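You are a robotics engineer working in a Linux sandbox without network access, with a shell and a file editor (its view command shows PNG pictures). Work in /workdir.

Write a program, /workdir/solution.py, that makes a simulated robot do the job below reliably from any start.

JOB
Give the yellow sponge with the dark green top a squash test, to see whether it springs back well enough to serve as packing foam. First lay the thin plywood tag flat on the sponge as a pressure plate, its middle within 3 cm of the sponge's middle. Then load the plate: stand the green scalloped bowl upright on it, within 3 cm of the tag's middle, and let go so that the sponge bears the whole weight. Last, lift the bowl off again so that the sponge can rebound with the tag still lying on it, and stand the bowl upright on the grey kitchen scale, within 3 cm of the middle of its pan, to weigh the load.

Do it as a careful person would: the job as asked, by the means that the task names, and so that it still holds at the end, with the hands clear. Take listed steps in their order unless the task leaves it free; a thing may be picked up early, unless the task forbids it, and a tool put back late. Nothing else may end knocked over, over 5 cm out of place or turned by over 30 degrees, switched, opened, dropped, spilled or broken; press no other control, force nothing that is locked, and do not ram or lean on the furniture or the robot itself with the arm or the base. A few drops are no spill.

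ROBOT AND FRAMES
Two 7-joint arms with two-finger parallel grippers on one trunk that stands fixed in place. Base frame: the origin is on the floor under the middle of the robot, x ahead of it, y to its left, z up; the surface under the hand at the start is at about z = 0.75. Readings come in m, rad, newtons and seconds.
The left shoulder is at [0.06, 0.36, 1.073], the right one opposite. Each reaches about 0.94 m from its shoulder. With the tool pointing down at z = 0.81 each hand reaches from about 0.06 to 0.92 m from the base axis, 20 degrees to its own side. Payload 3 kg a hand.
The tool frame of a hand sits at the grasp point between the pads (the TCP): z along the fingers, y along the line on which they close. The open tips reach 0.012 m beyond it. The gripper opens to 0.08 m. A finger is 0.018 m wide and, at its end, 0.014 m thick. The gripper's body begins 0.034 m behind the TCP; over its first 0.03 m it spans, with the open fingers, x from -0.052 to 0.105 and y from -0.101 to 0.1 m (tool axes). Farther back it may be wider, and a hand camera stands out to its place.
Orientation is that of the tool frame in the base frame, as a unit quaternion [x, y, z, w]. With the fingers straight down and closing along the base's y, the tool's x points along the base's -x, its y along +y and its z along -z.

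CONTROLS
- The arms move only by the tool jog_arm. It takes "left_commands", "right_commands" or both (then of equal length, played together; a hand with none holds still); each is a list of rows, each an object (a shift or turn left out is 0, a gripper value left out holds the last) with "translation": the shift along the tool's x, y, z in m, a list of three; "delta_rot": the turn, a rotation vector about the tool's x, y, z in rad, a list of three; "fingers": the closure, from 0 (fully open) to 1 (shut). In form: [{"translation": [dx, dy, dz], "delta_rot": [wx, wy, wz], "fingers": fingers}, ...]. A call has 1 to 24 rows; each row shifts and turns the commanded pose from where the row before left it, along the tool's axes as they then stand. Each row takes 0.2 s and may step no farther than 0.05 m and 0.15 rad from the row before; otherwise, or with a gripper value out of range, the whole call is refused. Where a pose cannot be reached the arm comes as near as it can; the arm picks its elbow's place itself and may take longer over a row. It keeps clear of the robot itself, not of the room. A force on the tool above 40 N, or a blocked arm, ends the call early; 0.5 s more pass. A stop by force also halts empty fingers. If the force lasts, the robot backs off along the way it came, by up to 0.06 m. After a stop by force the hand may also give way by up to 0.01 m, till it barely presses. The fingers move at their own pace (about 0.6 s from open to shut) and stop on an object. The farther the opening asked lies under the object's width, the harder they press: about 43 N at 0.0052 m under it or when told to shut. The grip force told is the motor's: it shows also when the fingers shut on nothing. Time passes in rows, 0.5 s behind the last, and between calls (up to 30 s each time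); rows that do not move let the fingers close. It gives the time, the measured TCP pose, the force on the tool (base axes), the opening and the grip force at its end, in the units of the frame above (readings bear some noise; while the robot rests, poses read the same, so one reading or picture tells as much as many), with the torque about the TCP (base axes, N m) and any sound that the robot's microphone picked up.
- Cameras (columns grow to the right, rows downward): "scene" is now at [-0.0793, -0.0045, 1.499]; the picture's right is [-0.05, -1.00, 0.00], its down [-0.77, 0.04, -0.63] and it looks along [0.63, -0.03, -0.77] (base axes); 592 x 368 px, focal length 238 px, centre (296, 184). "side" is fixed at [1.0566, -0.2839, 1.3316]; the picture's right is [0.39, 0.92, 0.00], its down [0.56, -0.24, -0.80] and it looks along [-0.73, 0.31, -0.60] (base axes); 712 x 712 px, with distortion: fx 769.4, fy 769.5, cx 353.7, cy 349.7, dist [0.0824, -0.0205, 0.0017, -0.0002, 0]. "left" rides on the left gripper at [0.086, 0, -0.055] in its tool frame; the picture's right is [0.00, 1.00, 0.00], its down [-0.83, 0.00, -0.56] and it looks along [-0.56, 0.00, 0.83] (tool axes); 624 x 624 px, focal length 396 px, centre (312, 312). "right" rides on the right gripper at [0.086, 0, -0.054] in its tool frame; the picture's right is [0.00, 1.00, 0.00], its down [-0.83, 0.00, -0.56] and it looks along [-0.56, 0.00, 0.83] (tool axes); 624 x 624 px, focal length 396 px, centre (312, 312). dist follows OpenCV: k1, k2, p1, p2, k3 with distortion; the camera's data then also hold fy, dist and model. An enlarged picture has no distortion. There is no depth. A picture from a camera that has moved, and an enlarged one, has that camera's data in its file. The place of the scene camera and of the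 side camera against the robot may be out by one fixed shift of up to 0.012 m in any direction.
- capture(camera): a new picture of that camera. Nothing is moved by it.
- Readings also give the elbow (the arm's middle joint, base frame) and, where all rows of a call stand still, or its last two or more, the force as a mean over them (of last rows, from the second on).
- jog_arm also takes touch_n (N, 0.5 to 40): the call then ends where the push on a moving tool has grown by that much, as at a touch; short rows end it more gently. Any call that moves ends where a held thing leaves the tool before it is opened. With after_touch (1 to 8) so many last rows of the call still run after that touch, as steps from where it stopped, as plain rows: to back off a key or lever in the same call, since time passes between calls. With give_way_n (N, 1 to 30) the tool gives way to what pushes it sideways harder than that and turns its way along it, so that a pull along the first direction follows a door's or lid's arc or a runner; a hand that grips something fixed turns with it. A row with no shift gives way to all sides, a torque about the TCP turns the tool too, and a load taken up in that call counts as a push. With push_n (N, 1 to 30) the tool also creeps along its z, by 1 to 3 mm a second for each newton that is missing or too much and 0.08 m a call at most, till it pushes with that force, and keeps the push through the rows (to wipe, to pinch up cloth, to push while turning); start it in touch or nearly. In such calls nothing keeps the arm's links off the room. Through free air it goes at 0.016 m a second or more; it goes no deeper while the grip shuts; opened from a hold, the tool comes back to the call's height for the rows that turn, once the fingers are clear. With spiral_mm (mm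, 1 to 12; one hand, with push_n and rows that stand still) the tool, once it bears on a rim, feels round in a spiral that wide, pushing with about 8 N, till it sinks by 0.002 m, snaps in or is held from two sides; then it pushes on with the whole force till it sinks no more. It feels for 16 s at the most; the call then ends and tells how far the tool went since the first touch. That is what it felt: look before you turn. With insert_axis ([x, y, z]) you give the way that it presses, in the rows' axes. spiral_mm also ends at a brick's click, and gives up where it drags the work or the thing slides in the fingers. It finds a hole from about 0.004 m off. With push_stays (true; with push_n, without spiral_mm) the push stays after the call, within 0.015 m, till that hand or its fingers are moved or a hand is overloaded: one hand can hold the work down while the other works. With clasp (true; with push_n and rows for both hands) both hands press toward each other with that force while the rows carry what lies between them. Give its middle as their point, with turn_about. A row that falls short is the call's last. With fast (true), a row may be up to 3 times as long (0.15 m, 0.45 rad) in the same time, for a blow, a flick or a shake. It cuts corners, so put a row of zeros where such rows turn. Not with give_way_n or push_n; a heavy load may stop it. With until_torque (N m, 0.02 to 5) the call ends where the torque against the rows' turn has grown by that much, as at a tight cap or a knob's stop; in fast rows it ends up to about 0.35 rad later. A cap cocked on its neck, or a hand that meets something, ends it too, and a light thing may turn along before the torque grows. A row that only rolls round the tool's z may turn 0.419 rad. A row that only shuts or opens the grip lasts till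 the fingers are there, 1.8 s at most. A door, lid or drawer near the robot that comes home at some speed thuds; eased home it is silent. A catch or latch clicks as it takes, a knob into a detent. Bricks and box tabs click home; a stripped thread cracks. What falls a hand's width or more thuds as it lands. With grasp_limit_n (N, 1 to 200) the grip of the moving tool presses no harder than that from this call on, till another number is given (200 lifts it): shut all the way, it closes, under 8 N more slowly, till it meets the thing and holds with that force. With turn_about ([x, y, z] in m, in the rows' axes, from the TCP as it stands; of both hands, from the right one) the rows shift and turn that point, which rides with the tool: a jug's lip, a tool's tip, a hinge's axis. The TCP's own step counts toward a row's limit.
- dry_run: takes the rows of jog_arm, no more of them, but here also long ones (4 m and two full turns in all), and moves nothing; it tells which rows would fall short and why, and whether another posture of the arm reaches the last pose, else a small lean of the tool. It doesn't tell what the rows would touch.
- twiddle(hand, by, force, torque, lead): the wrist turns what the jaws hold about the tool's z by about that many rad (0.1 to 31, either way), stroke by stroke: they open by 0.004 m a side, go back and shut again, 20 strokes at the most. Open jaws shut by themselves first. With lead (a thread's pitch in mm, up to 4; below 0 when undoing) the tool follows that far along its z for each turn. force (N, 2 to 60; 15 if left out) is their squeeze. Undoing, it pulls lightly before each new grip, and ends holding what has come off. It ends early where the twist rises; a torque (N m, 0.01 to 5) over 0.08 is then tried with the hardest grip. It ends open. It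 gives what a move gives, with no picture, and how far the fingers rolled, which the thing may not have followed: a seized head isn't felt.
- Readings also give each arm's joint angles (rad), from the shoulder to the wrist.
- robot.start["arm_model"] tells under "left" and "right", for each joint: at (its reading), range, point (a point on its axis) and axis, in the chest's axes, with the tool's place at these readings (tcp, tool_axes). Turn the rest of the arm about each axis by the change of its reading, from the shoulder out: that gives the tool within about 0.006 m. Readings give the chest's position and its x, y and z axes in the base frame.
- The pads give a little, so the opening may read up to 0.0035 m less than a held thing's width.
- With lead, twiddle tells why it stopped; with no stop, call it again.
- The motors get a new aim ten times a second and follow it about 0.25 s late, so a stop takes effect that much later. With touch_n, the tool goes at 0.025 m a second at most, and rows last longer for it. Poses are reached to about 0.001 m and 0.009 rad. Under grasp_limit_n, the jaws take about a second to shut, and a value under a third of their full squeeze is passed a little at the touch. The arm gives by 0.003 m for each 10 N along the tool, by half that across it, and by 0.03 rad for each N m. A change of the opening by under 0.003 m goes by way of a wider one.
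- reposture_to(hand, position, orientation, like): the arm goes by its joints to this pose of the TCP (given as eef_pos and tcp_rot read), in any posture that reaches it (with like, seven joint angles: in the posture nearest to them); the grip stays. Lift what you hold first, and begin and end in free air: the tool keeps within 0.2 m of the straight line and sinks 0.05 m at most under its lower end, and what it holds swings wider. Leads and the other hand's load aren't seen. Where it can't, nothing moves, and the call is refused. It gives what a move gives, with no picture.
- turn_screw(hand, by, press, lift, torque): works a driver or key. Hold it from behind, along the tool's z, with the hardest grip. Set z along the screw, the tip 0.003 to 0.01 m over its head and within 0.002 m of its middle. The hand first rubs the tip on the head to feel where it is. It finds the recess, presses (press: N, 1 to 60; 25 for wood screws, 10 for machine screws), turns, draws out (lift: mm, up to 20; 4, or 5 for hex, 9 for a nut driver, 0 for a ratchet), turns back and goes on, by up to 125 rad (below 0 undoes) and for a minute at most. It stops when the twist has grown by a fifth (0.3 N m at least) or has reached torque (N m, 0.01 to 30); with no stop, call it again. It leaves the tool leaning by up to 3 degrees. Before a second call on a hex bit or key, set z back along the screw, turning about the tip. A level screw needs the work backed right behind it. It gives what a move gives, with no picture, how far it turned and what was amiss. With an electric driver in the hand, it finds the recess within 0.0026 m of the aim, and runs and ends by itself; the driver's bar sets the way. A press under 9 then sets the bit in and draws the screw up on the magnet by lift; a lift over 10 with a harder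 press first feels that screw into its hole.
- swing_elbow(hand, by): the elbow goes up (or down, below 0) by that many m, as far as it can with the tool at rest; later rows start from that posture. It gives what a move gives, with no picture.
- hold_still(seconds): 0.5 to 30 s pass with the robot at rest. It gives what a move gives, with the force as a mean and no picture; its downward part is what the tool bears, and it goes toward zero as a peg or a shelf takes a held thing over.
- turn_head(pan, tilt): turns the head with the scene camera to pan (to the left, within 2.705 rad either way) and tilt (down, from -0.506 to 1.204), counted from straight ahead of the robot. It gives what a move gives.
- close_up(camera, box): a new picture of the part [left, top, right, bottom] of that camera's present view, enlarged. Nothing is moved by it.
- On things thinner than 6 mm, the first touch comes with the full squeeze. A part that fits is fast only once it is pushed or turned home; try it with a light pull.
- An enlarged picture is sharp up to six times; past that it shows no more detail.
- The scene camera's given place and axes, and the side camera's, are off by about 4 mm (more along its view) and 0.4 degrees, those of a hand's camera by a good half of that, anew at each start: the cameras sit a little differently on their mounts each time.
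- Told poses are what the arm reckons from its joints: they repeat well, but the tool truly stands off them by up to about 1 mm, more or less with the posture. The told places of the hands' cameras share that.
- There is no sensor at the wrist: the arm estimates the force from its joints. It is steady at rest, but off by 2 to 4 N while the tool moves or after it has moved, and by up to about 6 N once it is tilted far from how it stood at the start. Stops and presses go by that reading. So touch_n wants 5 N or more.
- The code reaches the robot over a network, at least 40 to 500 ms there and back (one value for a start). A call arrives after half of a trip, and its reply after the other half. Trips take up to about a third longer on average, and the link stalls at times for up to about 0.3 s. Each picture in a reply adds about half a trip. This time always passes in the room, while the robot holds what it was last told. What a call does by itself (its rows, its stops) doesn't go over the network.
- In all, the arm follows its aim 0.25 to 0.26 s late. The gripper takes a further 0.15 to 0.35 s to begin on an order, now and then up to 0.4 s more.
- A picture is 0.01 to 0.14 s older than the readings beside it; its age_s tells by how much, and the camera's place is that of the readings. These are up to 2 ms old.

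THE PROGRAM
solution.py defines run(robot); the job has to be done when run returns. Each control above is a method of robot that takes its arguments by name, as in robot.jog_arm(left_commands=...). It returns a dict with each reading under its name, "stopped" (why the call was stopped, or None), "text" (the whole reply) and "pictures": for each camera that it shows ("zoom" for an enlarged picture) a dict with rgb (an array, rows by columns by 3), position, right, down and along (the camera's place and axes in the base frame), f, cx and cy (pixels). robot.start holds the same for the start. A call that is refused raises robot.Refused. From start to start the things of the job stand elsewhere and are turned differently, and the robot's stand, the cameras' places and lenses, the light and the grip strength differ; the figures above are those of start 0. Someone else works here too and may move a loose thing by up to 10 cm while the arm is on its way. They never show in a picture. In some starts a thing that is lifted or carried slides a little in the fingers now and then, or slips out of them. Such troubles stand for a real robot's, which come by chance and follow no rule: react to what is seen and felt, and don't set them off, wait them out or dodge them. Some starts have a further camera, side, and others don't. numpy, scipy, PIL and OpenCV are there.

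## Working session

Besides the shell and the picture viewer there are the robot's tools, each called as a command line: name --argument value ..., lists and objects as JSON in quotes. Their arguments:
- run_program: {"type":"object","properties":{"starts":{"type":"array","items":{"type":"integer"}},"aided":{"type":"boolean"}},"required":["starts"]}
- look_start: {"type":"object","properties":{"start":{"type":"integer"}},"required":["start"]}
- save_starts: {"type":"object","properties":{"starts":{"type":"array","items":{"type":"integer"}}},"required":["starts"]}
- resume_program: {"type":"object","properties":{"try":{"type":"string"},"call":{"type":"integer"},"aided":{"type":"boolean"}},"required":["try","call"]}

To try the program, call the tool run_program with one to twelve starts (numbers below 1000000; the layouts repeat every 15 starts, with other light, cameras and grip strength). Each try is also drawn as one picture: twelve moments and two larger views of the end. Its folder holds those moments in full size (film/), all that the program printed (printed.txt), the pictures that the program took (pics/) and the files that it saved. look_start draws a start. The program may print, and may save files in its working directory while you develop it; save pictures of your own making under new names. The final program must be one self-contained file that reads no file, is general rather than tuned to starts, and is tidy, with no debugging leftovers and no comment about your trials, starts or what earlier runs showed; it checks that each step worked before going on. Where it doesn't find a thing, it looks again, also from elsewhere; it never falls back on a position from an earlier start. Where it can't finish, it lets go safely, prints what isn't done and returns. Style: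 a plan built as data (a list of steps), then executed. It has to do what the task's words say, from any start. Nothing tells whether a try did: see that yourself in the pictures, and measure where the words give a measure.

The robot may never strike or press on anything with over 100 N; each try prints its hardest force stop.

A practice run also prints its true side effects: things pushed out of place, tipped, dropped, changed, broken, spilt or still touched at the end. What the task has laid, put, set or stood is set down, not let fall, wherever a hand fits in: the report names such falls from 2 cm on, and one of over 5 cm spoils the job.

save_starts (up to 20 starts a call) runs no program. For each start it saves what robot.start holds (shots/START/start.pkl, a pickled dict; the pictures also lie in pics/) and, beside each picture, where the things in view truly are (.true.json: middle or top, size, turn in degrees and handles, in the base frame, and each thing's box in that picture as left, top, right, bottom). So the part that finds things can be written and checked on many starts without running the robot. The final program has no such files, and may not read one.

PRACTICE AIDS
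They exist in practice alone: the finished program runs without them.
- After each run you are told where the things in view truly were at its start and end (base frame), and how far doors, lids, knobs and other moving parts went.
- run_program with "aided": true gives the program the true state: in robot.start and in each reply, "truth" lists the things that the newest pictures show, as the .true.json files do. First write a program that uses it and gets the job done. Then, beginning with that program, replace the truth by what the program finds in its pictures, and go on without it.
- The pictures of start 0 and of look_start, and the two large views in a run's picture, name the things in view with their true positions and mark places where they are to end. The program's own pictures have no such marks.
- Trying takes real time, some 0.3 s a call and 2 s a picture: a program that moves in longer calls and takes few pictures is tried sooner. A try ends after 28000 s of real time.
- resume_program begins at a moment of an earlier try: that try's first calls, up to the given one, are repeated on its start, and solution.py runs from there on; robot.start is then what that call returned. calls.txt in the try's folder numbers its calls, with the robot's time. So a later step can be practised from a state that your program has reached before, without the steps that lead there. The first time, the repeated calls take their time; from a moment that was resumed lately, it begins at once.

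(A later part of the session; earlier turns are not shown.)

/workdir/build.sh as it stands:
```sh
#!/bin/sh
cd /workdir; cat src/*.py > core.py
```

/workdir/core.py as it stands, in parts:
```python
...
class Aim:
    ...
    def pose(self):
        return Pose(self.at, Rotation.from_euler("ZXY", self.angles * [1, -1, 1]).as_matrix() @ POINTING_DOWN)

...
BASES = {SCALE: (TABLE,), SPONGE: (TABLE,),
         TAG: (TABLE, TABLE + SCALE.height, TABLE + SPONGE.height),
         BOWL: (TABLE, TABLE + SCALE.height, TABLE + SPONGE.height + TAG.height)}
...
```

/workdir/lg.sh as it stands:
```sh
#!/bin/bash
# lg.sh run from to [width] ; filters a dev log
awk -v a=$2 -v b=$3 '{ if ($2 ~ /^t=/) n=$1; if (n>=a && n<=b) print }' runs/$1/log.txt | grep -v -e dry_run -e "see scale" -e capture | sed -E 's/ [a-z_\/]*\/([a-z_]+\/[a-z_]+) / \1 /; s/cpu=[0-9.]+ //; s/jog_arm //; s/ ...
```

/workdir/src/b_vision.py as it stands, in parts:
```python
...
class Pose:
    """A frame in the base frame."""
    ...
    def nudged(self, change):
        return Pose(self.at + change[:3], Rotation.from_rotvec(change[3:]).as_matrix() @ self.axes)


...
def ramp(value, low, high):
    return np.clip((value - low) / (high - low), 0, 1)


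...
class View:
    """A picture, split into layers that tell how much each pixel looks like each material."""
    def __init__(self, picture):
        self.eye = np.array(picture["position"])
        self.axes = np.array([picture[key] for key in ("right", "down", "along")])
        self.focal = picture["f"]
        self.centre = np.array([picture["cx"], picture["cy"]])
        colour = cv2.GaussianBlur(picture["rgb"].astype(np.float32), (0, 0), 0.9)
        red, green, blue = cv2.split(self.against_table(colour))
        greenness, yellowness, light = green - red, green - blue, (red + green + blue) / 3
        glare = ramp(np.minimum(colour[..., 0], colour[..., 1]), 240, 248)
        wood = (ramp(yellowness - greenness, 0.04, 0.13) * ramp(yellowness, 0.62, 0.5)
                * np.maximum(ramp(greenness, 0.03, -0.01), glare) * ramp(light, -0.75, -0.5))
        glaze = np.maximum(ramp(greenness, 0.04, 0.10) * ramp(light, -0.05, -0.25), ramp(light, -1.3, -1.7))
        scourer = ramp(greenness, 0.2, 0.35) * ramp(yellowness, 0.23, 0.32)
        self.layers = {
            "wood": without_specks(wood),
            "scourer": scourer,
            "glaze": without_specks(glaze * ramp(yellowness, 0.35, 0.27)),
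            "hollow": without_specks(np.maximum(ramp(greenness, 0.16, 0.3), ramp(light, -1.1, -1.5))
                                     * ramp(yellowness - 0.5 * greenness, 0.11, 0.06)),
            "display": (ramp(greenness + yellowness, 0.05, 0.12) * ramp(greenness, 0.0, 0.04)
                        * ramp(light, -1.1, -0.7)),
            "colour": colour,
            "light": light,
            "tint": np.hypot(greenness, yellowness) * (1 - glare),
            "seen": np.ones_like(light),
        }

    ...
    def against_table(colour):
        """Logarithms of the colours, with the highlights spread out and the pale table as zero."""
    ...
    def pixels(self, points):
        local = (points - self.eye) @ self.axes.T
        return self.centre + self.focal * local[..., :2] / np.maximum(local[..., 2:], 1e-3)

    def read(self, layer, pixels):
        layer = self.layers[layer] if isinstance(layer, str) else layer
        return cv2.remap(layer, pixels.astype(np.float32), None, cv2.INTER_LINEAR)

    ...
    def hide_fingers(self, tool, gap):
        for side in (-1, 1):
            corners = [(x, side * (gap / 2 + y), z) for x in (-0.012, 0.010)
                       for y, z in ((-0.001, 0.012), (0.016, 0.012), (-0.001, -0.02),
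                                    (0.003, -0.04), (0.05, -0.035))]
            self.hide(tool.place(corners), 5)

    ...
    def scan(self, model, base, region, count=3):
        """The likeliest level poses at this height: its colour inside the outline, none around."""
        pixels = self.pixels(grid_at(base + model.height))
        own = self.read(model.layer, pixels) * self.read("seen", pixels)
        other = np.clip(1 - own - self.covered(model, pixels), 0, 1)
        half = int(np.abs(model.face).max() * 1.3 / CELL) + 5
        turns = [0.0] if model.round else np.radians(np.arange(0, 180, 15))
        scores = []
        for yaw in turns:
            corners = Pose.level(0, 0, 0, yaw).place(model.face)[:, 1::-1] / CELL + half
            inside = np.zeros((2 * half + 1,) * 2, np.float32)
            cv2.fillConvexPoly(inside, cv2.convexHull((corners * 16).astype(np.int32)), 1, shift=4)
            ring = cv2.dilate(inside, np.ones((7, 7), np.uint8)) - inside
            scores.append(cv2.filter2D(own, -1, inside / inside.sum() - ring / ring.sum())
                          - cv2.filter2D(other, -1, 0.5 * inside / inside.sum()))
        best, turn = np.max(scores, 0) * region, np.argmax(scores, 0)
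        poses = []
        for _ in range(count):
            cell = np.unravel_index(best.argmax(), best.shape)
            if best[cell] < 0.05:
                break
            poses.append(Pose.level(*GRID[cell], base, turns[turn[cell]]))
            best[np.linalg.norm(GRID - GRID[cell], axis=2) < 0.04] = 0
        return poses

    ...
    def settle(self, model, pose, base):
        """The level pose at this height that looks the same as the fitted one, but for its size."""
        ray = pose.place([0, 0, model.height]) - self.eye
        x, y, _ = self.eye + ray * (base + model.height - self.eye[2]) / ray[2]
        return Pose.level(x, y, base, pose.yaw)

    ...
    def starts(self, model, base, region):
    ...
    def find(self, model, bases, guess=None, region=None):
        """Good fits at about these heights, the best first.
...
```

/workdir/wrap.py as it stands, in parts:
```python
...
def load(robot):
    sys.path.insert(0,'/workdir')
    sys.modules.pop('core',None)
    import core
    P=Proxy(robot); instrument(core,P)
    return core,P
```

run_program --starts '[4,10,6]' --aided true

```text
start 4: the program ran to its end; ended at 332 s after 216 calls; force stops 0; side effects: sponge was pushed out of place; picture: runs/015_start4/film.png
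truly, at the start (base frame, m): plywood gift tag middle [0.468, -0.002, 0.751], turned 90.0 degrees; sponge middle [0.333, -0.056, 0.766]; green scalloped bowl middle [0.601, 0.213, 0.775], turned 102.0 degrees; kitchen scale pan top [0.568, -0.15, 0.768], turned -90.0 degrees; green bead strand middle [0.696, -0.182, 0.758]; green bead strand middle [0.707, -0.199, 0.756]; kitchen scale middle [0.55, -0.15, 0.759], turned -90.0 degrees; measuring jug middle [0.6, -0.39, 0.822], turned -70.0 degrees; peach bead strand middle [0.706, -0.102, 0.759]; peach bead strand middle [0.708, -0.091, 0.757]; peach bead strand middle [0.713, -0.085, 0.757]; peach bead strand middle [0.722, -0.08, 0.757]; kitchen scale tare button middle [0.464, -0.205, 0.769], slid to -0.0 (shut 0.0, open 0.002); tweezer arm middle [0.793, -0.091, 0.78], turned to -0.0 degrees (shut 0.0, open 8.0); jelly heart bead middle [0.761, -0.1, 0.756], turned 132.0 degrees; jelly heart bead middle [0.761, -0.093, 0.756], turned -161.0 degrees
truly, at the end (base frame, m): plywood gift tag middle [0.293, -0.137, 0.751], turned 119.0 degrees; sponge middle [0.304, -0.19, 0.768]; green scalloped bowl middle [0.601, 0.213, 0.775], turned 102.0 degrees; kitchen scale pan top [0.568, -0.15, 0.768], turned -90.0 degrees; toggles drawer middle [0.339, -0.449, 0.884], slid to 0.0 (shut 0.0, open 0.11); glue remover spray trigger middle [0.294, -0.33, 0.93], turned to -0.0 degrees (shut 0.0, open 20.0); steel hoops drawer middle [0.339, -0.556, 0.884], slid to 0.0 (shut 0.0, open 0.11); wood beads drawer middle [0.339, -0.449, 0.828], slid to 0.0 (shut 0.0, open 0.11); jewellery box lid middle [0.355, 0.41, 0.806], turned to -0.0 degrees (shut 0.0, open 100.0); measuring jug middle [0.6, -0.39, 0.822], turned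 -70.0 degrees; glue remover spray middle [0.32, -0.315, 0.862], turned 30.0 degrees; findings chest middle [0.335, -0.61, 0.837], turned 90.0 degrees; repairs drawer middle [0.339, -0.449, 0.772], slid to 0.0 (shut 0.0, open 0.11); blue bead strand middle [0.531, 0.477, 0.76]; walnut jewellery box middle [0.355, 0.41, 0.775], turned 90.0 degrees; pink bead strand middle [0.523, 0.332, 0.759]
truly, parts that move: kitchen scale tare button slides from 0 (shut) to 2 (open) mm: -0 at the start, -0 to -0 on the way, -0 at the end; tweezer arm turns from 0 (shut) to 8 (open) degrees: -0 at the start, -0 to -0 on the way, -0 at the end; toggles drawer slides from 0 (shut) to 110 (open) mm: 0 at the start, 0 to 0 on the way, 0 at the end; glue remover spray trigger turns from 0 (shut) to 20 (open) degrees: -0 at the start, -0 to -0 on the way, -0 at the end; wood beads drawer slides from 0 (shut) to 110 (open) mm: 0 at the start, 0 to 0 on the way, 0 at the end; jewellery box lid turns from 0 (shut) to 100 (open) degrees: -0 at the start, -0 to -0 on the way, -0 at the end; repairs drawer slides from 0 (shut) to 110 (open) mm: 0 at the start, 0 to 0 on the way, 0 at the end; steel hoops drawer slides from 0 (shut) to 110 (open) mm: 0 at the start, 0 to 0 on the way, 0 at the end
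drops [['tag', 'sponge', 0.0, -0.04, 0.02], ['tag', 'sponge', 0.045, 0.03, 0.05], ['tag', 'sponge', 0.0, 0.045, 0.02]]
t=13 setback: the tag has moved
t=35 setback: the tag slipped out of the fingers
t=44 setback: the tag wasn't where it had been
t=66 setback: the tag wasn't where it had been
t=75 setback: the tag wasn't where it had been
t=92 setback: the tag wasn't where it had been
t=96 slide
t=137 setback: the tag slipped out of the fingers
t=140 slide
t=176 setback: the tag slipped out of the fingers
t=179 slide
t=197 slide
t=201 setback: the tag has moved
t=213 setback: the tag wasn't where it had been
t=225 setback: the tag wasn't where it had been
t=236 setback: the tag wasn't where it had been
t=248 setback: the tag wasn't where it had been
t=260 setback: the tag wasn't where it had been
t=271 setback: the tag wasn't where it had been
t=283 setback: the tag wasn't where it had been
t=294 setback: the tag wasn't where it had been
t=301 slide
t=304 setback: the tag has moved
t=315 setback: the tag wasn't where it had been
t=321 slide
t=325 setback: the tag has moved
t=332 not done: lay the tag on the sponge; stand the bowl on the tag; let the sponge bear the bowl; stand the bowl on the scale; see that the tag still lies on the sponge

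start 10: the program ran to its end; ended at 1293 s after 744 calls; force stops 2, the hardest at 40 N; side effects: sponge tipped; sponge was pushed out of place; picture: runs/015_start10/film.png
truly, at the start (base frame, m): plywood gift tag middle [0.488, 0.076, 0.751], turned 90.0 degrees; sponge middle [0.466, -0.088, 0.766]; green scalloped bowl middle [0.665, 0.195, 0.775], turned 119.0 degrees; kitchen scale pan top [0.668, -0.1, 0.768], turned -90.0 degrees; glue remover spray trigger middle [0.394, -0.28, 0.93], turned to -0.0 degrees (shut 0.0, open 20.0); measuring jug middle [0.7, -0.34, 0.822], turned -70.0 degrees; toggles drawer middle [0.439, -0.399, 0.884], slid to 0.0 (shut 0.0, open 0.11); glue remover spray middle [0.42, -0.265, 0.862], turned 30.0 degrees; wood beads drawer middle [0.439, -0.399, 0.828], slid to 0.0 (shut 0.0, open 0.11); kitchen scale tare button middle [0.564, -0.155, 0.769], slid to -0.0 (shut 0.0, open 0.002); steel hoops drawer middle [0.439, -0.506, 0.884], slid to 0.0 (shut 0.0, open 0.11); pink bead strand middle [0.623, 0.382, 0.759]; repairs drawer middle [0.439, -0.399, 0.772], slid to 0.0 (shut 0.0, open 0.11); kitchen scale middle [0.65, -0.1, 0.759], turned -90.0 degrees; brass wire drawer middle [0.439, -0.506, 0.828], slid to 0.0 (shut 0.0, open 0.11); beaded wire bangle middle [0.48, 0.29, 0.753], turned 90.0 degrees
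truly, at the end (base frame, m): plywood gift tag middle [0.449, 0.052, 0.751], turned 52.0 degrees; sponge middle [0.517, -0.005, 0.766]; green scalloped bowl middle [0.665, 0.195, 0.775], turned 119.0 degrees; kitchen scale pan top [0.668, -0.1, 0.768], turned -90.0 degrees; toggles drawer middle [0.439, -0.399, 0.884], slid to 0.0 (shut 0.0, open 0.11); steel hoops drawer middle [0.439, -0.506, 0.884], slid to 0.0 (shut 0.0, open 0.11); glue remover spray trigger middle [0.394, -0.28, 0.93], turned to -0.0 degrees (shut 0.0, open 20.0); wood beads drawer middle [0.439, -0.399, 0.828], slid to 0.0 (shut 0.0, open 0.11); brass wire drawer middle [0.439, -0.506, 0.828], slid to 0.0 (shut 0.0, open 0.11); findings chest middle [0.435, -0.56, 0.837], turned 90.0 degrees; jewellery box lid middle [0.455, 0.46, 0.806], turned to -0.0 degrees (shut 0.0, open 100.0); glue remover spray middle [0.42, -0.265, 0.862], turned 30.0 degrees; repairs drawer middle [0.439, -0.399, 0.772], slid to 0.0 (shut 0.0, open 0.11); tags drawer middle [0.439, -0.506, 0.772], slid to 0.0 (shut 0.0, open 0.11); walnut jewellery box middle [0.455, 0.46, 0.775], turned 90.0 degrees; beaded wire bangle middle [0.48, 0.29, 0.753], turned 90.0 degrees
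truly, parts that move: glue remover spray trigger turns from 0 (shut) to 20 (open) degrees: -0 at the start, -0 to -0 on the way, -0 at the end; toggles drawer slides from 0 (shut) to 110 (open) mm: 0 at the start, 0 to 0 on the way, 0 at the end; wood beads drawer slides from 0 (shut) to 110 (open) mm: 0 at the start, 0 to 0 on the way, 0 at the end; kitchen scale tare button slides from 0 (shut) to 2 (open) mm: -0 at the start, -0 to -0 on the way, -0 at the end; steel hoops drawer slides from 0 (shut) to 110 (open) mm: 0 at the start, 0 to 0 on the way, 0 at the end; repairs drawer slides from 0 (shut) to 110 (open) mm: 0 at the start, 0 to 0 on the way, 0 at the end; brass wire drawer slides from 0 (shut) to 110 (open) mm: 0 at the start, 0 to 0 on the way, 0 at the end; jewellery box lid turns from 0 (shut) to 100 (open) degrees: -0 at the start, -0 to -0 on the way, -0 at the end
drops [['tag', 'sponge', 0.06, 0.0, 0.01], ['tag', 'sponge', -0.055, 0.0, 0.01], ['tag', 'sponge', 0.05, -0.03, 0.01]]
t=38 setback: the tag slipped out of the fingers
t=60 setback: the tag slipped out of the fingers
t=61 setback: stopped in row 1 (left hand): the held thing left the tool; the commanded pose is now the measured one
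t=72 setback: the tag wasn't where it had been
t=79 slide
t=134 setback: the tag slipped out of the fingers
t=138 slide
t=156 slide
t=176 slide
t=195 slide
t=215 slide
t=232 setback: the tag offers no grip
t=236 slide
t=256 slide
t=275 slide
t=293 slide
t=312 slide
t=328 setback: the tag offers no grip
t=332 slide
t=352 slide
t=371 slide
t=390 slide
t=409 slide
t=427 setback: the tag offers no grip
t=431 slide
t=450 slide
t=470 slide
t=493 slide
t=569 setback: can't see the sponge
t=632 setback: can't see the sponge
t=696 setback: can't see the sponge
t=758 setback: can't see the sponge
t=820 setback: can't see the sponge
t=883 setback: can't see the sponge
t=944 setback: can't see the sponge
t=981 setback: the tag slipped out of the fingers
t=1041 setback: can't see the sponge
t=1102 setback: can't see the sponge
t=1163 setback: can't see the sponge
t=1225 setback: can't see the sponge
t=1289 setback: can't see the sponge
t=1293 not done: lay the tag on the sponge; stand the bowl on the tag; let the sponge bear the bowl; stand the bowl on the scale; see that the tag still lies on the sponge

start 6: the program ran to its end; ended at 327 s after 163 calls; force stops 0; side effects: ply tag doesn't lie flat; picture: runs/015_start6/film.png
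truly, at the start (base frame, m): plywood gift tag middle [0.495, -0.009, 0.751], turned 90.0 degrees; sponge middle [0.359, -0.106, 0.766]; green scalloped bowl middle [0.606, 0.15, 0.775], turned -117.0 degrees; kitchen scale pan top [0.568, -0.2, 0.768], turned -90.0 degrees; measuring jug middle [0.6, -0.44, 0.822], turned -70.0 degrees; kitchen scale middle [0.55, -0.2, 0.759], turned -90.0 degrees; green bead strand middle [0.696, -0.232, 0.758]; kitchen scale tare button middle [0.464, -0.255, 0.769], slid to -0.0 (shut 0.0, open 0.002); green bead strand middle [0.707, -0.249, 0.756]; pink bead strand middle [0.523, 0.282, 0.759]; rose pearl strand middle [0.764, 0.197, 0.759]; peach bead strand middle [0.706, -0.152, 0.759]; ash gem box middle [0.611, 0.36, 0.769], turned 91.0 degrees; glue remover spray trigger middle [0.294, -0.38, 0.93], turned to -0.0 degrees (shut 0.0, open 20.0); peach bead strand middle [0.708, -0.141, 0.757]; amber bead strand middle [0.784, 0.262, 0.76]
truly, at the end (base frame, m): plywood gift tag middle [0.332, -0.135, 0.772], turned 138.0 degrees; sponge middle [0.359, -0.106, 0.766]; green scalloped bowl middle [0.606, 0.15, 0.775], turned -117.0 degrees; kitchen scale pan top [0.568, -0.2, 0.768], turned -90.0 degrees; glue remover spray trigger middle [0.294, -0.38, 0.93], turned to -0.0 degrees (shut 0.0, open 20.0); toggles drawer middle [0.339, -0.499, 0.884], slid to 0.0 (shut 0.0, open 0.11); steel hoops drawer middle [0.339, -0.606, 0.884], slid to 0.0 (shut 0.0, open 0.11); glue remover spray middle [0.32, -0.365, 0.862], turned 30.0 degrees; measuring jug middle [0.6, -0.44, 0.822], turned -70.0 degrees; jewellery box lid middle [0.355, 0.36, 0.806], turned to -0.0 degrees (shut 0.0, open 100.0); blue bead strand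 middle [0.531, 0.427, 0.76]; walnut jewellery box middle [0.355, 0.36, 0.775], turned 90.0 degrees; findings chest middle [0.335, -0.66, 0.837], turned 90.0 degrees; ink pad middle [0.475, 0.545, 0.758], turned 90.0 degrees; rubber stamp middle [0.59, 0.545, 0.784], turned 95.0 degrees; shallow gift box lid middle [0.33, 0.58, 0.782], turned 96.0 degrees
truly, parts that move: kitchen scale tare button slides from 0 (shut) to 2 (open) mm: -0 at the start, -0 to -0 on the way, -0 at the end; glue remover spray trigger turns from 0 (shut) to 20 (open) degrees: -0 at the start, -0 to -0 on the way, -0 at the end; jewellery box lid turns from 0 (shut) to 100 (open) degrees: -0 at the start, -0 to -0 on the way, -0 at the end; toggles drawer slides from 0 (shut) to 110 (open) mm: 0 at the start, 0 to 0 on the way, 0 at the end; steel hoops drawer slides from 0 (shut) to 110 (open) mm: 0 at the start, 0 to 0 on the way, 0 at the end
drops [['tag', 'sponge', 0.05, 0.0, 0.05], ['tag', 'sponge', 0.0, 0.038, 0.03], ['tag', 'sponge', -0.06, 0.01, 0.04]]
t=32 setback: the tag slipped out of the fingers
t=59 setback: the tag slipped out of the fingers
t=63 slide
t=69 setback: the tag has moved
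t=77 slide
t=83 setback: the tag has moved
t=91 slide
t=98 setback: the tag has moved
t=106 slide
t=113 setback: the tag has moved
t=121 slide
t=127 setback: the tag has moved
t=135 slide
t=142 setback: the tag has moved
t=150 slide
t=157 setback: the tag has moved
t=165 slide
t=172 setback: the tag has moved
t=180 slide
t=186 setback: the tag has moved
t=194 slide
t=201 setback: the tag has moved
t=210 slide
t=216 setback: the tag has moved
t=224 slide
t=231 setback: the tag has moved
t=239 slide
t=246 setback: the tag has moved
t=254 slide
t=260 setback: the tag has moved
t=268 slide
t=275 setback: the tag has moved
t=283 slide
t=289 setback: the tag has moved
t=297 slide
t=304 setback: the tag has moved
t=312 slide
t=318 setback: the tag has moved
t=327 not done: lay the tag on the sponge; stand the bowl on the tag; let the sponge bear the bowl; stand the bowl on the scale; see that the tag still lies on the sponge
```

```bash
cd /workdir && ./lg.sh 015_start4 24 100 150 | grep -v "see bowl\|see sponge\|turn_he\|close_u" | cut -c1-150
```

```text
 24 carry/move l[.539, -.0116, .817] yaw=-93 .0470 Fz=-.3 | tag [.538, -.01, .806] 87.0 0 |onge [.333, -.056, .766] 
 25 carry/move l[.3735, -.0364, .8171] yaw=-66 .0470 Fz=-.8 | tag [.372, -.035, .806] 114.0 0 |onge [.333, -.056, .766] 
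 26 transfer/set_gap l[.3732, -.0367, .8172] yaw=-66 .0602 Fz=-.8 | tag [.374, -.035, .769] 113.0 46 |onge [.333, -.056, .766] 
 27 transfer/move l[.3731, -.0362, .8472] yaw=-66 .0602 Fz=-.4 | tag [.374, -.035, .769] 113.0 46 |onge [.333, -.056, .766] 
 28 transfer/set_gap l[.3731, -.0368, .8468] yaw=-66 .0000 Fz=-1.0 | tag [.374, -.035, .769] 113.0 46 |onge [.333, -.056, .766] 
## setback: the tag slipped out of the fingers
 29 draw_back/move l[.3737, -.0366, .9155] yaw=-66 .0000 Fz=-.6 | tag [.374, -.035, .769] 113.0 46 |onge [.333, -.056, .766] 
 choose (0, 0, .0126) .072 take -66 put -66 room -.035 putroom .141
 31 travel/move l[.3723, -.0366, .8923] yaw=-66 .0726 Fz=.6 | tag [.374, -.035, .769] 113.0 46 |onge [.333, -.056, .766] 
 see tag False
 33 park/move l[.4592, .4417, 1.1274] yaw=0 .0726 Fz=.2 | tag [.374, -.035, .769] 113.0 46 |onge [.333, -.056, .766] 
 see tag True [.546, -.2057, .768] yaw -0 tilt 0 err 242.3
## setback: the tag wasn't where it had been
 choose (-.024, 0, .0126) .072 take -0 put -66 room .018 putroom .168
 38 travel/move l[.5218, -.206, .9115] yaw=-0 .0726 Fz=1.1 | tag [.374, -.035, .769] 113.0 46 |onge [.333, -.056, .766] 
 see tag False
 40 park/move l[.4601, .4403, 1.1316] yaw=0 .0726 Fz=-.3 | tag [.374, -.035, .769] 113.0 46 |onge [.333, -.056, .766] 
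 see tag False
 44 travel/move l[.499, .15, 1.0394] yaw=-0 .0800 Fz=.2 | tag [.374, -.035, .769] 113.0 46 |onge [.333, -.056, .766] 
 see tag False
 46 travel/move l[.5017, -.1202, 1.0403] yaw=-34 .0800 Fz=.9 | tag [.374, -.035, .769] 113.0 46 |onge [.333, -.056, .766] 
 see tag False
 48 travel/move l[.3795, .0003, 1.0404] yaw=-91 .0800 Fz=-.6 | tag [.374, -.035, .769] 113.0 46 |onge [.333, -.056, .766] 
 see tag True [.3763, -.0388, .75] yaw 113 tilt 0 err 4.4
## setback: the tag wasn't where it had been
 choose (0, 0, .0126) .072 take -67 put -66 room -.034 putroom .146
 51 travel/move l[.3756, -.0398, .8935] yaw=-67 .0720 Fz=.7 | tag [.374, -.035, .769] 113.0 46 |onge [.333, -.056, .766] 
 see tag False
 53 park/move l[.4601, .4399, 1.1283] yaw=0 .0720 Fz=-.1 | tag [.374, -.035, .769] 113.0 46 |onge [.333, -.056, .766] 
 see tag True [.5412, -.2064, .768] yaw -4 tilt 0 err 239.5
## setback: the tag wasn't where it had been
 choose (-.024, 0, .0126) .072 take -4 put -66 room .025 putroom .168
 58 travel/move l[.5154, -.2038, .911] yaw=-4 .0720 Fz=-.1 | tag [.374, -.035, .769] 113.0 46 |onge [.333, -.056, .766] 
 see tag False
 60 park/move l[.4624, .4398, 1.1313] yaw=-0 .0720 Fz=-.6 | tag [.374, -.035, .769] 113.0 46 |onge [.333, -.056, .766] 
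 see tag False
 64 travel/move l[.5007, .1493, 1.0409] yaw=-0 .0800 Fz=.1 | tag [.374, -.035, .769] 113.0 46 |onge [.333, -.056, .766] 
 see tag True [.3732, -.041, .75] yaw 113 tilt 0 err 6.0
## setback: the tag wasn't where it had been
 choose (0, 0, .0126) .072 take -67 put -67 room -.038 putroom .145
 67 travel/move l[.3732, -.0419, .8933] yaw=-66 .0720 Fz=.1 | tag [.374, -.035, .769] 113.0 46 |onge [.333, -.056, .766] 
 see tag True [.3752, -.0353, .7694] yaw 113 tilt 48 err 1.2
## slide
 69 travel/move l[.3904, -.0285, .895] yaw=-157 .0000 Fz=.2 | tag [.374, -.035, .769] 113.0 46 |onge [.333, -.056, .766] 
 70 slide_tag/move l[.3896, -.0297, .8197] yaw=-157 .0000 Fz=-.8 | tag [.374, -.035, .769] 113.0 46 |onge [.333, -.056, .766] 
 see tag True [.3745, -.0367, .7686] yaw 114 tilt 46 err 1.7
 72 slide_tag/move l[.3904, -.0306, .8048] yaw=-157 .0000 Fz=1.5 | tag [.374, -.035, .769] 113.0 46 |onge [.333, -.056, .766] 
 73 land/feel l[.3903, -.0292, .7693] yaw=-157 .0000 Fz=2.2 | tag [.368, -.037, .766] 111.0 39 |onge [.326, -.06, .766] 
 74 land/feel l[.3898, -.0289, .7654] yaw=-157 .0000 Fz=.9 | tag [.365, -.038, .751] 114.0 0 |onge [.305, -.099, .766] STOP changed
 75 approach/slide_tag l[.4595, .0103, .7654] yaw=-157 .0000 Fz=4.9 | tag [.434, .001, .751] 114.0 0 |onge [.305, -.099, .766] 
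 76 draw_back/move l[.4591, .0116, .9116] yaw=-157 .0000 Fz=.9 | tag [.434, .001, .751] 114.0 0 |onge [.305, -.099, .766] 
 choose (0, 0, .0126) .072 take -67 put -67 room .030 putroom .145
 78 travel/move l[.4446, .0048, .892] yaw=-67 .0723 Fz=-.1 | tag [.434, .001, .751] 114.0 0 |onge [.305, -.099, .766] 
 see tag True [.4365, -.0005, .75] yaw 114 tilt 0 err 2.9
 choose (0, 0, .0126) .072 take -66 put -67 room .020 putroom .145
 81 take/move l[.4372, -.0006, .813] yaw=-66 .0723 Fz=1.0 | tag [.434, .001, .751] 114.0 0 |onge [.305, -.099, .766] 
 see tag True [.4357, .0002, .75] yaw 114 tilt 0 err 1.9
 83 reach_down/move l[.4357, .0005, .7809] yaw=-66 .0723 Fz=.2 | tag [.434, .001, .751] 114.0 0 |onge [.305, -.099, .766] 
 84 land/feel l[.4354, -.0002, .7655] yaw=-66 .0723 Fz=-.5 | tag [.434, .001, .751] 114.0 0 |onge [.305, -.099, .766] 
 85 land/feel l[.4355, -.0001, .7626] yaw=-66 .0723 Fz=-.5 | tag [.434, .001, .751] 114.0 0 |onge [.305, -.099, .766] STOP changed
 86 reach_down/move l[.4354, .0007, .763] yaw=-66 .0723 Fz=-1.6 | tag [.434, .001, .751] 114.0 0 |onge [.305, -.099, .766] 
 87 take/set_gap l[.4355, .0007, .7628] yaw=-66 .0470 Fz=-1.5 | tag [.435, .001, .752] 114.0 0 |onge [.305, -.099, .766] 
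 88 carry/move l[.4355, .0013, .8164] yaw=-66 .0470 Fz=-1.0 | tag [.435, .001, .805] 114.0 0 |onge [.305, -.099, .766] 
 89 carry/move l[.2866, -.0258, .845] yaw=-67 .0470 Fz=-1.6 | tag [.286, -.025, .834] 113.0 1 |onge [.305, -.099, .766] 
 90 transfer/set_gap l[.2867, -.0259, .845] yaw=-67 .0602 Fz=-1.2 | tag [.284, -.022, .768] 115.0 21 |onge [.305, -.099, .766] 
 91 transfer/move l[.2866, -.0257, .875] yaw=-67 .0602 Fz=-1.0 | tag [.284, -.022, .768] 115.0 21 |onge [.305, -.099, .766] 
 92 transfer/set_gap l[.2865, -.0258, .875] yaw=-67 .0000 Fz=-.7 | tag [.284, -.022, .768] 115.0 21 |onge [.305, -.099, .766] 
## setback: the tag slipped out of the fingers
 93 draw_back/move l[.2861, -.0257, .9146] yaw=-67 .0000 Fz=-.5 | tag [.284, -.022, .768] 115.0 21 |onge [.305, -.099, .766] 
 choose (0, 0, .0126) .072 take -67 put -66 room .188 putroom .143
 95 travel/move l[.2871, -.0264, .9251] yaw=-67 .0723 Fz=-1.0 | tag [.284, -.022, .768] 115.0 21 |onge [.305, -.099, .766] 
 see tag True [.286, -.0233, .7678] yaw -65 tilt 21 err 2.4
## slide
 97 travel/move l[.2903, .0187, .8943] yaw=-65 .0000 Fz=-.4 | tag [.284, -.022, .768] 115.0 21 |onge [.305, -.099, .766] 
 98 slide_tag/move l[.2905, .0175, .821] yaw=-65 .0000 Fz=.2 | tag [.284, -.022, .768] 115.0 21 |onge [.305, -.099, .766] 
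 see tag True [.2857, -.02, .768] yaw -65 tilt 0 err 2.7
100 slide_tag/move l[.2901, .0185, .8023] yaw=-65 .0000 Fz=1.1 | tag [.284, -.022, .768] 115.0 21 |onge [.305, -.099, .766] 
```

```bash
cd /workdir && cat > v/dbg.py <<'E'
import sys; sys.path.insert(0,'/workdir')
import pickle,numpy as np,core,cv2
from scipy.spatial.transform import Rotation as Ro
run,n=sys.argv[1],int(sys.argv[2]); g=np.array(list(map(float,sys.argv[3:5])))
d=pickle.load(open(f'runs/{run}/{n:03d}.pkl','rb')); k=list(d['pictures'])[0]; l=d['last']
v=core.View(d['pictures'][k])
if k!='zoom': v.hide_fingers(core.Pose(np.array(l[k+'_eef_pos']),Ro.from_quat(l[k+'_tcp_rot']).as_matrix()),l[k+'_finger_gap'])
M=core.TAG
cv2.imwrite('v/a.png',np.hstack([d['pictures'][k]['rgb'][...,::-1],cv2.cvtColor((v.layers['wood']*255).astype(np.uint8),cv2.COLOR_GRAY2BGR)]))
region=np.linalg.norm(core.GRID-g,axis=2)<0.13
for base in core.BASES[M]:
  for s in v.starts(M,base,region):
    print('start',s.at.round(3),round(np.degrees(s.yaw)))
    for lean in ((0,0),)+M.tilts:
        m=v.fit(M,s.nudged(np.r_[0,0,0,s.axes[:,:2]@lean]))
        print('   ',lean,m.pose.at.round(3),'t%.0f v%.2f s%.2f h%.2f'%(np.degrees(m.pose.tilt),m.in_view,m.support,m.hold))
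E
python3 v/dbg.py 015_start4 32 0.374 -0.035; ./lg.sh 015_start6 38 60 150 | grep -v "see bowl\|see sponge\|turn_he\|close_u" | cut -c1-150
```

```text
 38 travel/move l[.3343, -.1363, .8922] yaw=-41 .0722 Fz=1.5 | tag [.332, -.135, .772] 138.0 61 |onge [.359, -.106, .766] 
 see tag True [.3351, -.1361, .771] yaw 138 tilt 60 err 3.3
## slide
 40 travel/move l[.3278, -.1452, .8952] yaw=-132 .0000 Fz=.1 | tag [.332, -.135, .772] 138.0 61 |onge [.359, -.106, .766] 
 41 slide_tag/move l[.326, -.1464, .8197] yaw=-132 .0000 Fz=.6 | tag [.332, -.135, .772] 138.0 61 |onge [.359, -.106, .766] 
 see tag False
## setback: the tag has moved
 43 draw_back/move l[.3265, -.1453, .9159] yaw=-132 .0000 Fz=.9 | tag [.332, -.135, .772] 138.0 61 |onge [.359, -.106, .766] 
 choose (0, 0, .0126) .072 take -42 put -42 room -.035 putroom .115
 45 travel/move l[.3352, -.137, .9131] yaw=-41 .0719 Fz=.0 | tag [.332, -.135, .772] 138.0 61 |onge [.359, -.106, .766] 
 see tag True [.3349, -.1365, .7713] yaw 138 tilt 60 err 3.3
## slide
 47 travel/move l[.3276, -.1452, .8945] yaw=-132 .0000 Fz=2.4 | tag [.332, -.135, .772] 138.0 61 |onge [.359, -.106, .766] 
 48 slide_tag/move l[.3262, -.1461, .8208] yaw=-132 .0000 Fz=-.3 | tag [.332, -.135, .772] 138.0 61 |onge [.359, -.106, .766] 
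 see tag False
## setback: the tag has moved
 50 draw_back/move l[.3263, -.1456, .9144] yaw=-132 .0000 Fz=-2.9 | tag [.332, -.135, .772] 138.0 61 |onge [.359, -.106, .766] 
 choose (0, 0, .0126) .072 take -42 put -42 room -.035 putroom .115
 52 travel/move l[.3353, -.1376, .9152] yaw=-42 .0719 Fz=-2.2 | tag [.332, -.135, .772] 138.0 61 |onge [.359, -.106, .766] 
 see tag True [.3351, -.1363, .7713] yaw 138 tilt 60 err 3.3
## slide
 54 travel/move l[.3269, -.1448, .8944] yaw=-132 .0000 Fz=1.0 | tag [.332, -.135, .772] 138.0 61 |onge [.359, -.106, .766] 
 55 slide_tag/move l[.3271, -.1463, .8197] yaw=-132 .0000 Fz=1.2 | tag [.332, -.135, .772] 138.0 61 |onge [.359, -.106, .766] 
 see tag False
## setback: the tag has moved
 57 draw_back/move l[.3273, -.1452, .9153] yaw=-132 .0000 Fz=.2 | tag [.332, -.135, .772] 138.0 61 |onge [.359, -.106, .766] 
 choose (0, 0, .0126) .072 take -42 put -42 room -.035 putroom .115
 59 travel/move l[.3349, -.1365, .9138] yaw=-42 .0722 Fz=.3 | tag [.332, -.135, .772] 138.0 61 |onge [.359, -.106, .766] 
 see tag True [.335, -.1363, .7713] yaw 138 tilt 60 err 3.2
## slide
```

View /workdir/v/a.png

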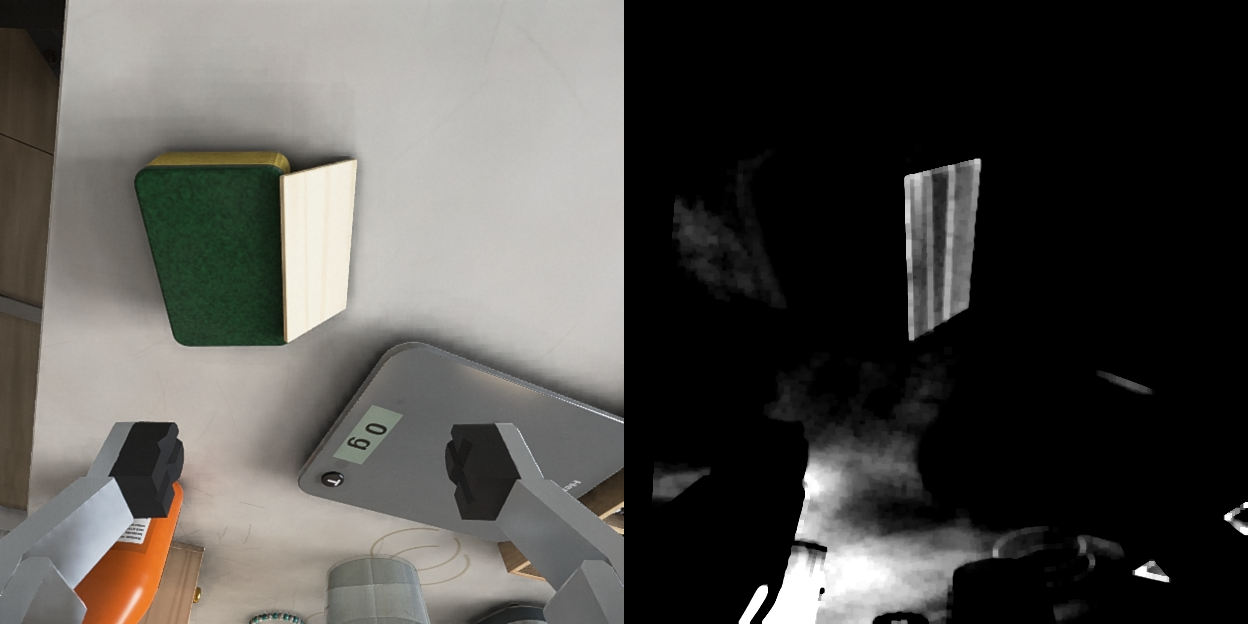

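```bash
cd /workdir && cat > v/dbg2.py <<'E'
import sys; sys.path.insert(0,'/workdir')
import pickle,numpy as np,core,cv2,glob
from scipy.spatial.transform import Rotation as Ro
for run,n in (('015_start4',32),('015_start4',12),('014_start4',40),('015_start6',39),('015_start6',42)):
  try: d=pickle.load(open(f'runs/{run}/{n:03d}.pkl','rb'))
  except Exception as e: print(e); continue
  k=list(d['pictures'])[0]
  v=core.View(d['pictures'][k]); t=[t for t in d['truth'] if 'gift tag' in t['name']][0]
  c=v.pixels(np.array(t['centre'])).astype(int)
  L=v.against_table(v.layers['colour']); p=L[c[1]-20:c[1]+20,c[0]-10:c[0]+10].reshape(-1,3)
  print(run,n,'rgb',v.layers['colour'][c[1],c[0]].round(),'light %.2f r-b %.2f g-r %.2f y-g %.2f'%(p.mean(),(p[:,0]-p[:,2]).mean(),(p[:,1]-p[:,0]).mean(),(p[:,0]-p[:,2]).mean()),'table light p99 %.2f'%np.percentile(v.layers['light'][v.layers['tint']<0.05],[50,90,97])[2], 'wood',v.layers['wood'][c[1]-20:c[1]+20,c[0]-10:c[0]+10].mean())
E
python3 v/dbg2.py; cat t6.py | head -40; ls shots | wc -l
```

```text
015_start4 32 rgb [242. 240. 227.] light 0.24 r-b 0.07 g-r -0.02 y-g 0.07 table light p99 0.04 wood 0.33499864
[Errno 2] No such file or directory: 'runs/015_start4/012.pkl'
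014_start4 40 rgb [244. 241. 229.] light 0.25 r-b 0.08 g-r -0.02 y-g 0.08 table light p99 0.05 wood 0.35551354
015_start6 39 rgb [171. 160. 125.] light -0.30 r-b 0.30 g-r -0.09 y-g 0.30 table light p99 0.17 wood 1.0
015_start6 42 rgb [30. 49. 33.] light -1.17 r-b -0.04 g-r 0.33 y-g -0.04 table light p99 0.24 wood 0.106140345
from tv import *
ims=[]
for f in ['runs/006_start7/12_bowl_pre.pkl','runs/006_start14/15_bowl_pre.pkl','runs/006_start2/17_bowl_pre.pkl','runs/006_start6/13_bowl_stood.pkl']:
  for f,c,p,T,r in items(f):
    V=mk(c,p,r,.036); t=tp(BOWL,T); M=V.fit(BOWL,t); print(err(BOWL,M,t))
    im=draw(p,V,[(BOWL,M)]); a=(np.dstack([V.layers[k] for k in('wood','scourer','hollow')])*255).astype(np.uint8)
    ims.append(np.vstack([im[80:560,:450],a[80:560,:450]]))
cv2.imwrite('v/m.png',np.hstack(ims)[...,::-1])
20
```

```bash
cd /workdir && nproc && cp core.py v/core_old.py && python3 - <<'E'
def sub(p,a,b,n=1):
    s=open(p).read(); assert s.count(a)==n,(p,a,s.count(a)); open(p,'w').write(s.replace(a,b))
V='src/b_vision.py'
sub(V,'''        wood = (ramp(yellowness - greenness, 0.04, 0.13) * ramp(yellowness, 0.62, 0.5)
''','''        warmth = (yellowness - greenness) * (1 + ramp(light, 0.05, 0.3))
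        wood = (ramp(warmth, 0.04, 0.13) * ramp(yellowness, 0.62, 0.5)
''')
sub(V,"best, turn = np.max(scores, 0) * region, np.argmax(scores, 0)","best, turn = np.where(region, np.max(scores, 0), -1), np.argmax(scores, 0)")
sub(V,"if best[cell] < 0.05:","if best[cell] < -0.2:")
sub(V,"axis=2) < 0.04] = 0","axis=2) < 0.04] = -1")
E
./build.sh; cat > reg.py <<'E'
import sys; sys.path[:0]=['/workdir','/workdir/v']
import pickle,numpy as np,glob,importlib,time,cv2,os
from multiprocessing import Pool
from scipy.spatial.transform import Rotation as Ro
cv2.setNumThreads(1)
mods=[importlib.import_module(m) for m in sys.argv[2].split(',')]
NM={'TAG':'plywood gift tag','BOWL':'green scalloped bowl','SPONGE':'sponge','SCALE':'kitchen scale'}
name=sys.argv[1]
def one(f):
    d=pickle.load(open(f,'rb'))
    if 'last' not in d or not d.get('truth'): return
    k=list(d['pictures'])[0]; l=d['last']
    t=[t for t in d['truth'] if t['name']==NM[name]]
    if k=='scene' or not t: return
    t=t[0]; c=np.array(t['centre'])
    if c[2]>0.8 and name=='TAG' or 'bring_over' in d['where'] and name=='BOWL': return
    b=[t for t in d['truth'] if t['name']==NM['BOWL']]
    if name in('TAG','SPONGE') and b and np.hypot(*(c-b[0]['centre'])[:2])<0.04: return
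    out=[]
    for core in mods:
        M=getattr(core,name); t0=time.process_time()
        v=core.View(d['pictures'][k])
        if k!='zoom': v.hide_fingers(core.Pose(np.array(l[k+'_eef_pos']),Ro.from_quat(l[k+'_tcp_rot']).as_matrix()),l[k+'_finger_gap'])
        region=np.linalg.norm(core.GRID-c[:2],axis=2)<(2 if k=='zoom' else 0.13)
        ms=v.find(M,core.BASES[M],None,region)
        e=np.hypot(*(v.settle(M,ms[0].pose,c[2]-M.height/2).at-c)[:2])*1000 if ms else np.nan
        out.append((e,time.process_time()-t0,ms[0].support if ms else 0))
    return f,k,t.get('tilt',0) or 0,out
fs=sorted(sum([glob.glob(f'runs/{g}/[0-9][0-9][0-9].pkl') for g in sys.argv[3:]],[]))
fs=[f for f in fs if int(f[-7:-4])<260]
with Pool(os.cpu_count()) as p: R=[r for r in p.map(one,fs,4) if r]
for lab,sel in (('zoom',lambda r:r[1]=='zoom' and r[2]<10),('hand',lambda r:r[1]!='zoom' and r[2]<10),('lean zoom',lambda r:r[1]=='zoom' and r[2]>=10),('lean hand',lambda r:r[1]!='zoom' and r[2]>=10)):
    for i,m in enumerate(mods):
        e=np.array([r[3][i] for r in R if sel(r)])
        if len(e): print(lab,m.__name__,'n',len(e),'miss',np.isnan(e[:,0]).sum(),'big',(e[:,0]>12).sum(),'bigclear',((e[:,0]>12)&(e[:,2]>.85)).sum(),'med %.1f cpu %.2f'%(np.nanmedian(e[:,0]),e[:,1].mean()))
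bad=[r for r in R if not r[3][-1][0]<12 and r[2]<10]
print(' '.join('%s:%.0f/%.2f'%(r[0][5:-4],r[3][-1][0],r[3][-1][2]) for r in bad[:40]))
E
time python3 reg.py TAG core_old,core '01[1-5]*'
```

```text
2
zoom core_old n 31 miss 1 big 11 bigclear 4 med 9.0 cpu 0.33
zoom core n 31 miss 1 big 11 bigclear 4 med 9.0 cpu 0.33
hand core_old n 227 miss 73 big 2 bigclear 0 med 2.1 cpu 0.31
hand core n 227 miss 73 big 3 bigclear 2 med 2.1 cpu 0.36
lean zoom core_old n 16 miss 8 big 1 bigclear 0 med 7.7 cpu 0.38
lean zoom core n 16 miss 8 big 1 bigclear 0 med 7.7 cpu 0.38
lean hand core_old n 127 miss 60 big 0 bigclear 0 med 2.9 cpu 0.30
lean hand core n 127 miss 50 big 0 bigclear 0 med 2.9 cpu 0.39
011_start12/077:nan/0.00 011_start12/080:nan/0.00 011_start12/100:nan/0.00 011_start12/103:nan/0.00 011_start12/123:nan/0.00 011_start12/126:nan/0.00 011_start12/152:nan/0.00 011_start12/158:nan/0.00 011_start13/027:nan/0.00 011_start13/030:nan/0.00 011_start13/056:nan/0.00 011_start13/063:nan/0.00 011_start14/039:nan/0.00 011_start14/042:nan/0.00 011_start14/068:nan/0.00 011_start14/074:nan/0.00 011_start2/027:nan/0.00 011_start2/030:nan/0.00 011_start2/056:nan/0.00 011_start2/059:nan/0.00 011_start2/065:nan/0.00 011_start7/030:nan/0.00 011_start7/056:nan/0.00 011_start7/062:nan/0.00 011_start9/027:nan/0.00 011_start9/030:nan/0.00 011_start9/034:nan/0.00 011_start9/037:nan/0.00 011_start9/063:nan/0.00 011_start9/069:nan/0.00 012_start10/005:13/1.00 012_start10/040:nan/0.00 012_start10/043:nan/0.00 012_start10/047:nan/0.00 012_start10/050:nan/0.00 012_start11/054:19/0.96 012_start11/057:nan/0.00 012_start11/075:nan/0.00 012_start11/081:nan/0.00 012_start11/090:nan/0.00
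real	2m20.064s
user	4m28.244s
sys	0m6.455s
```

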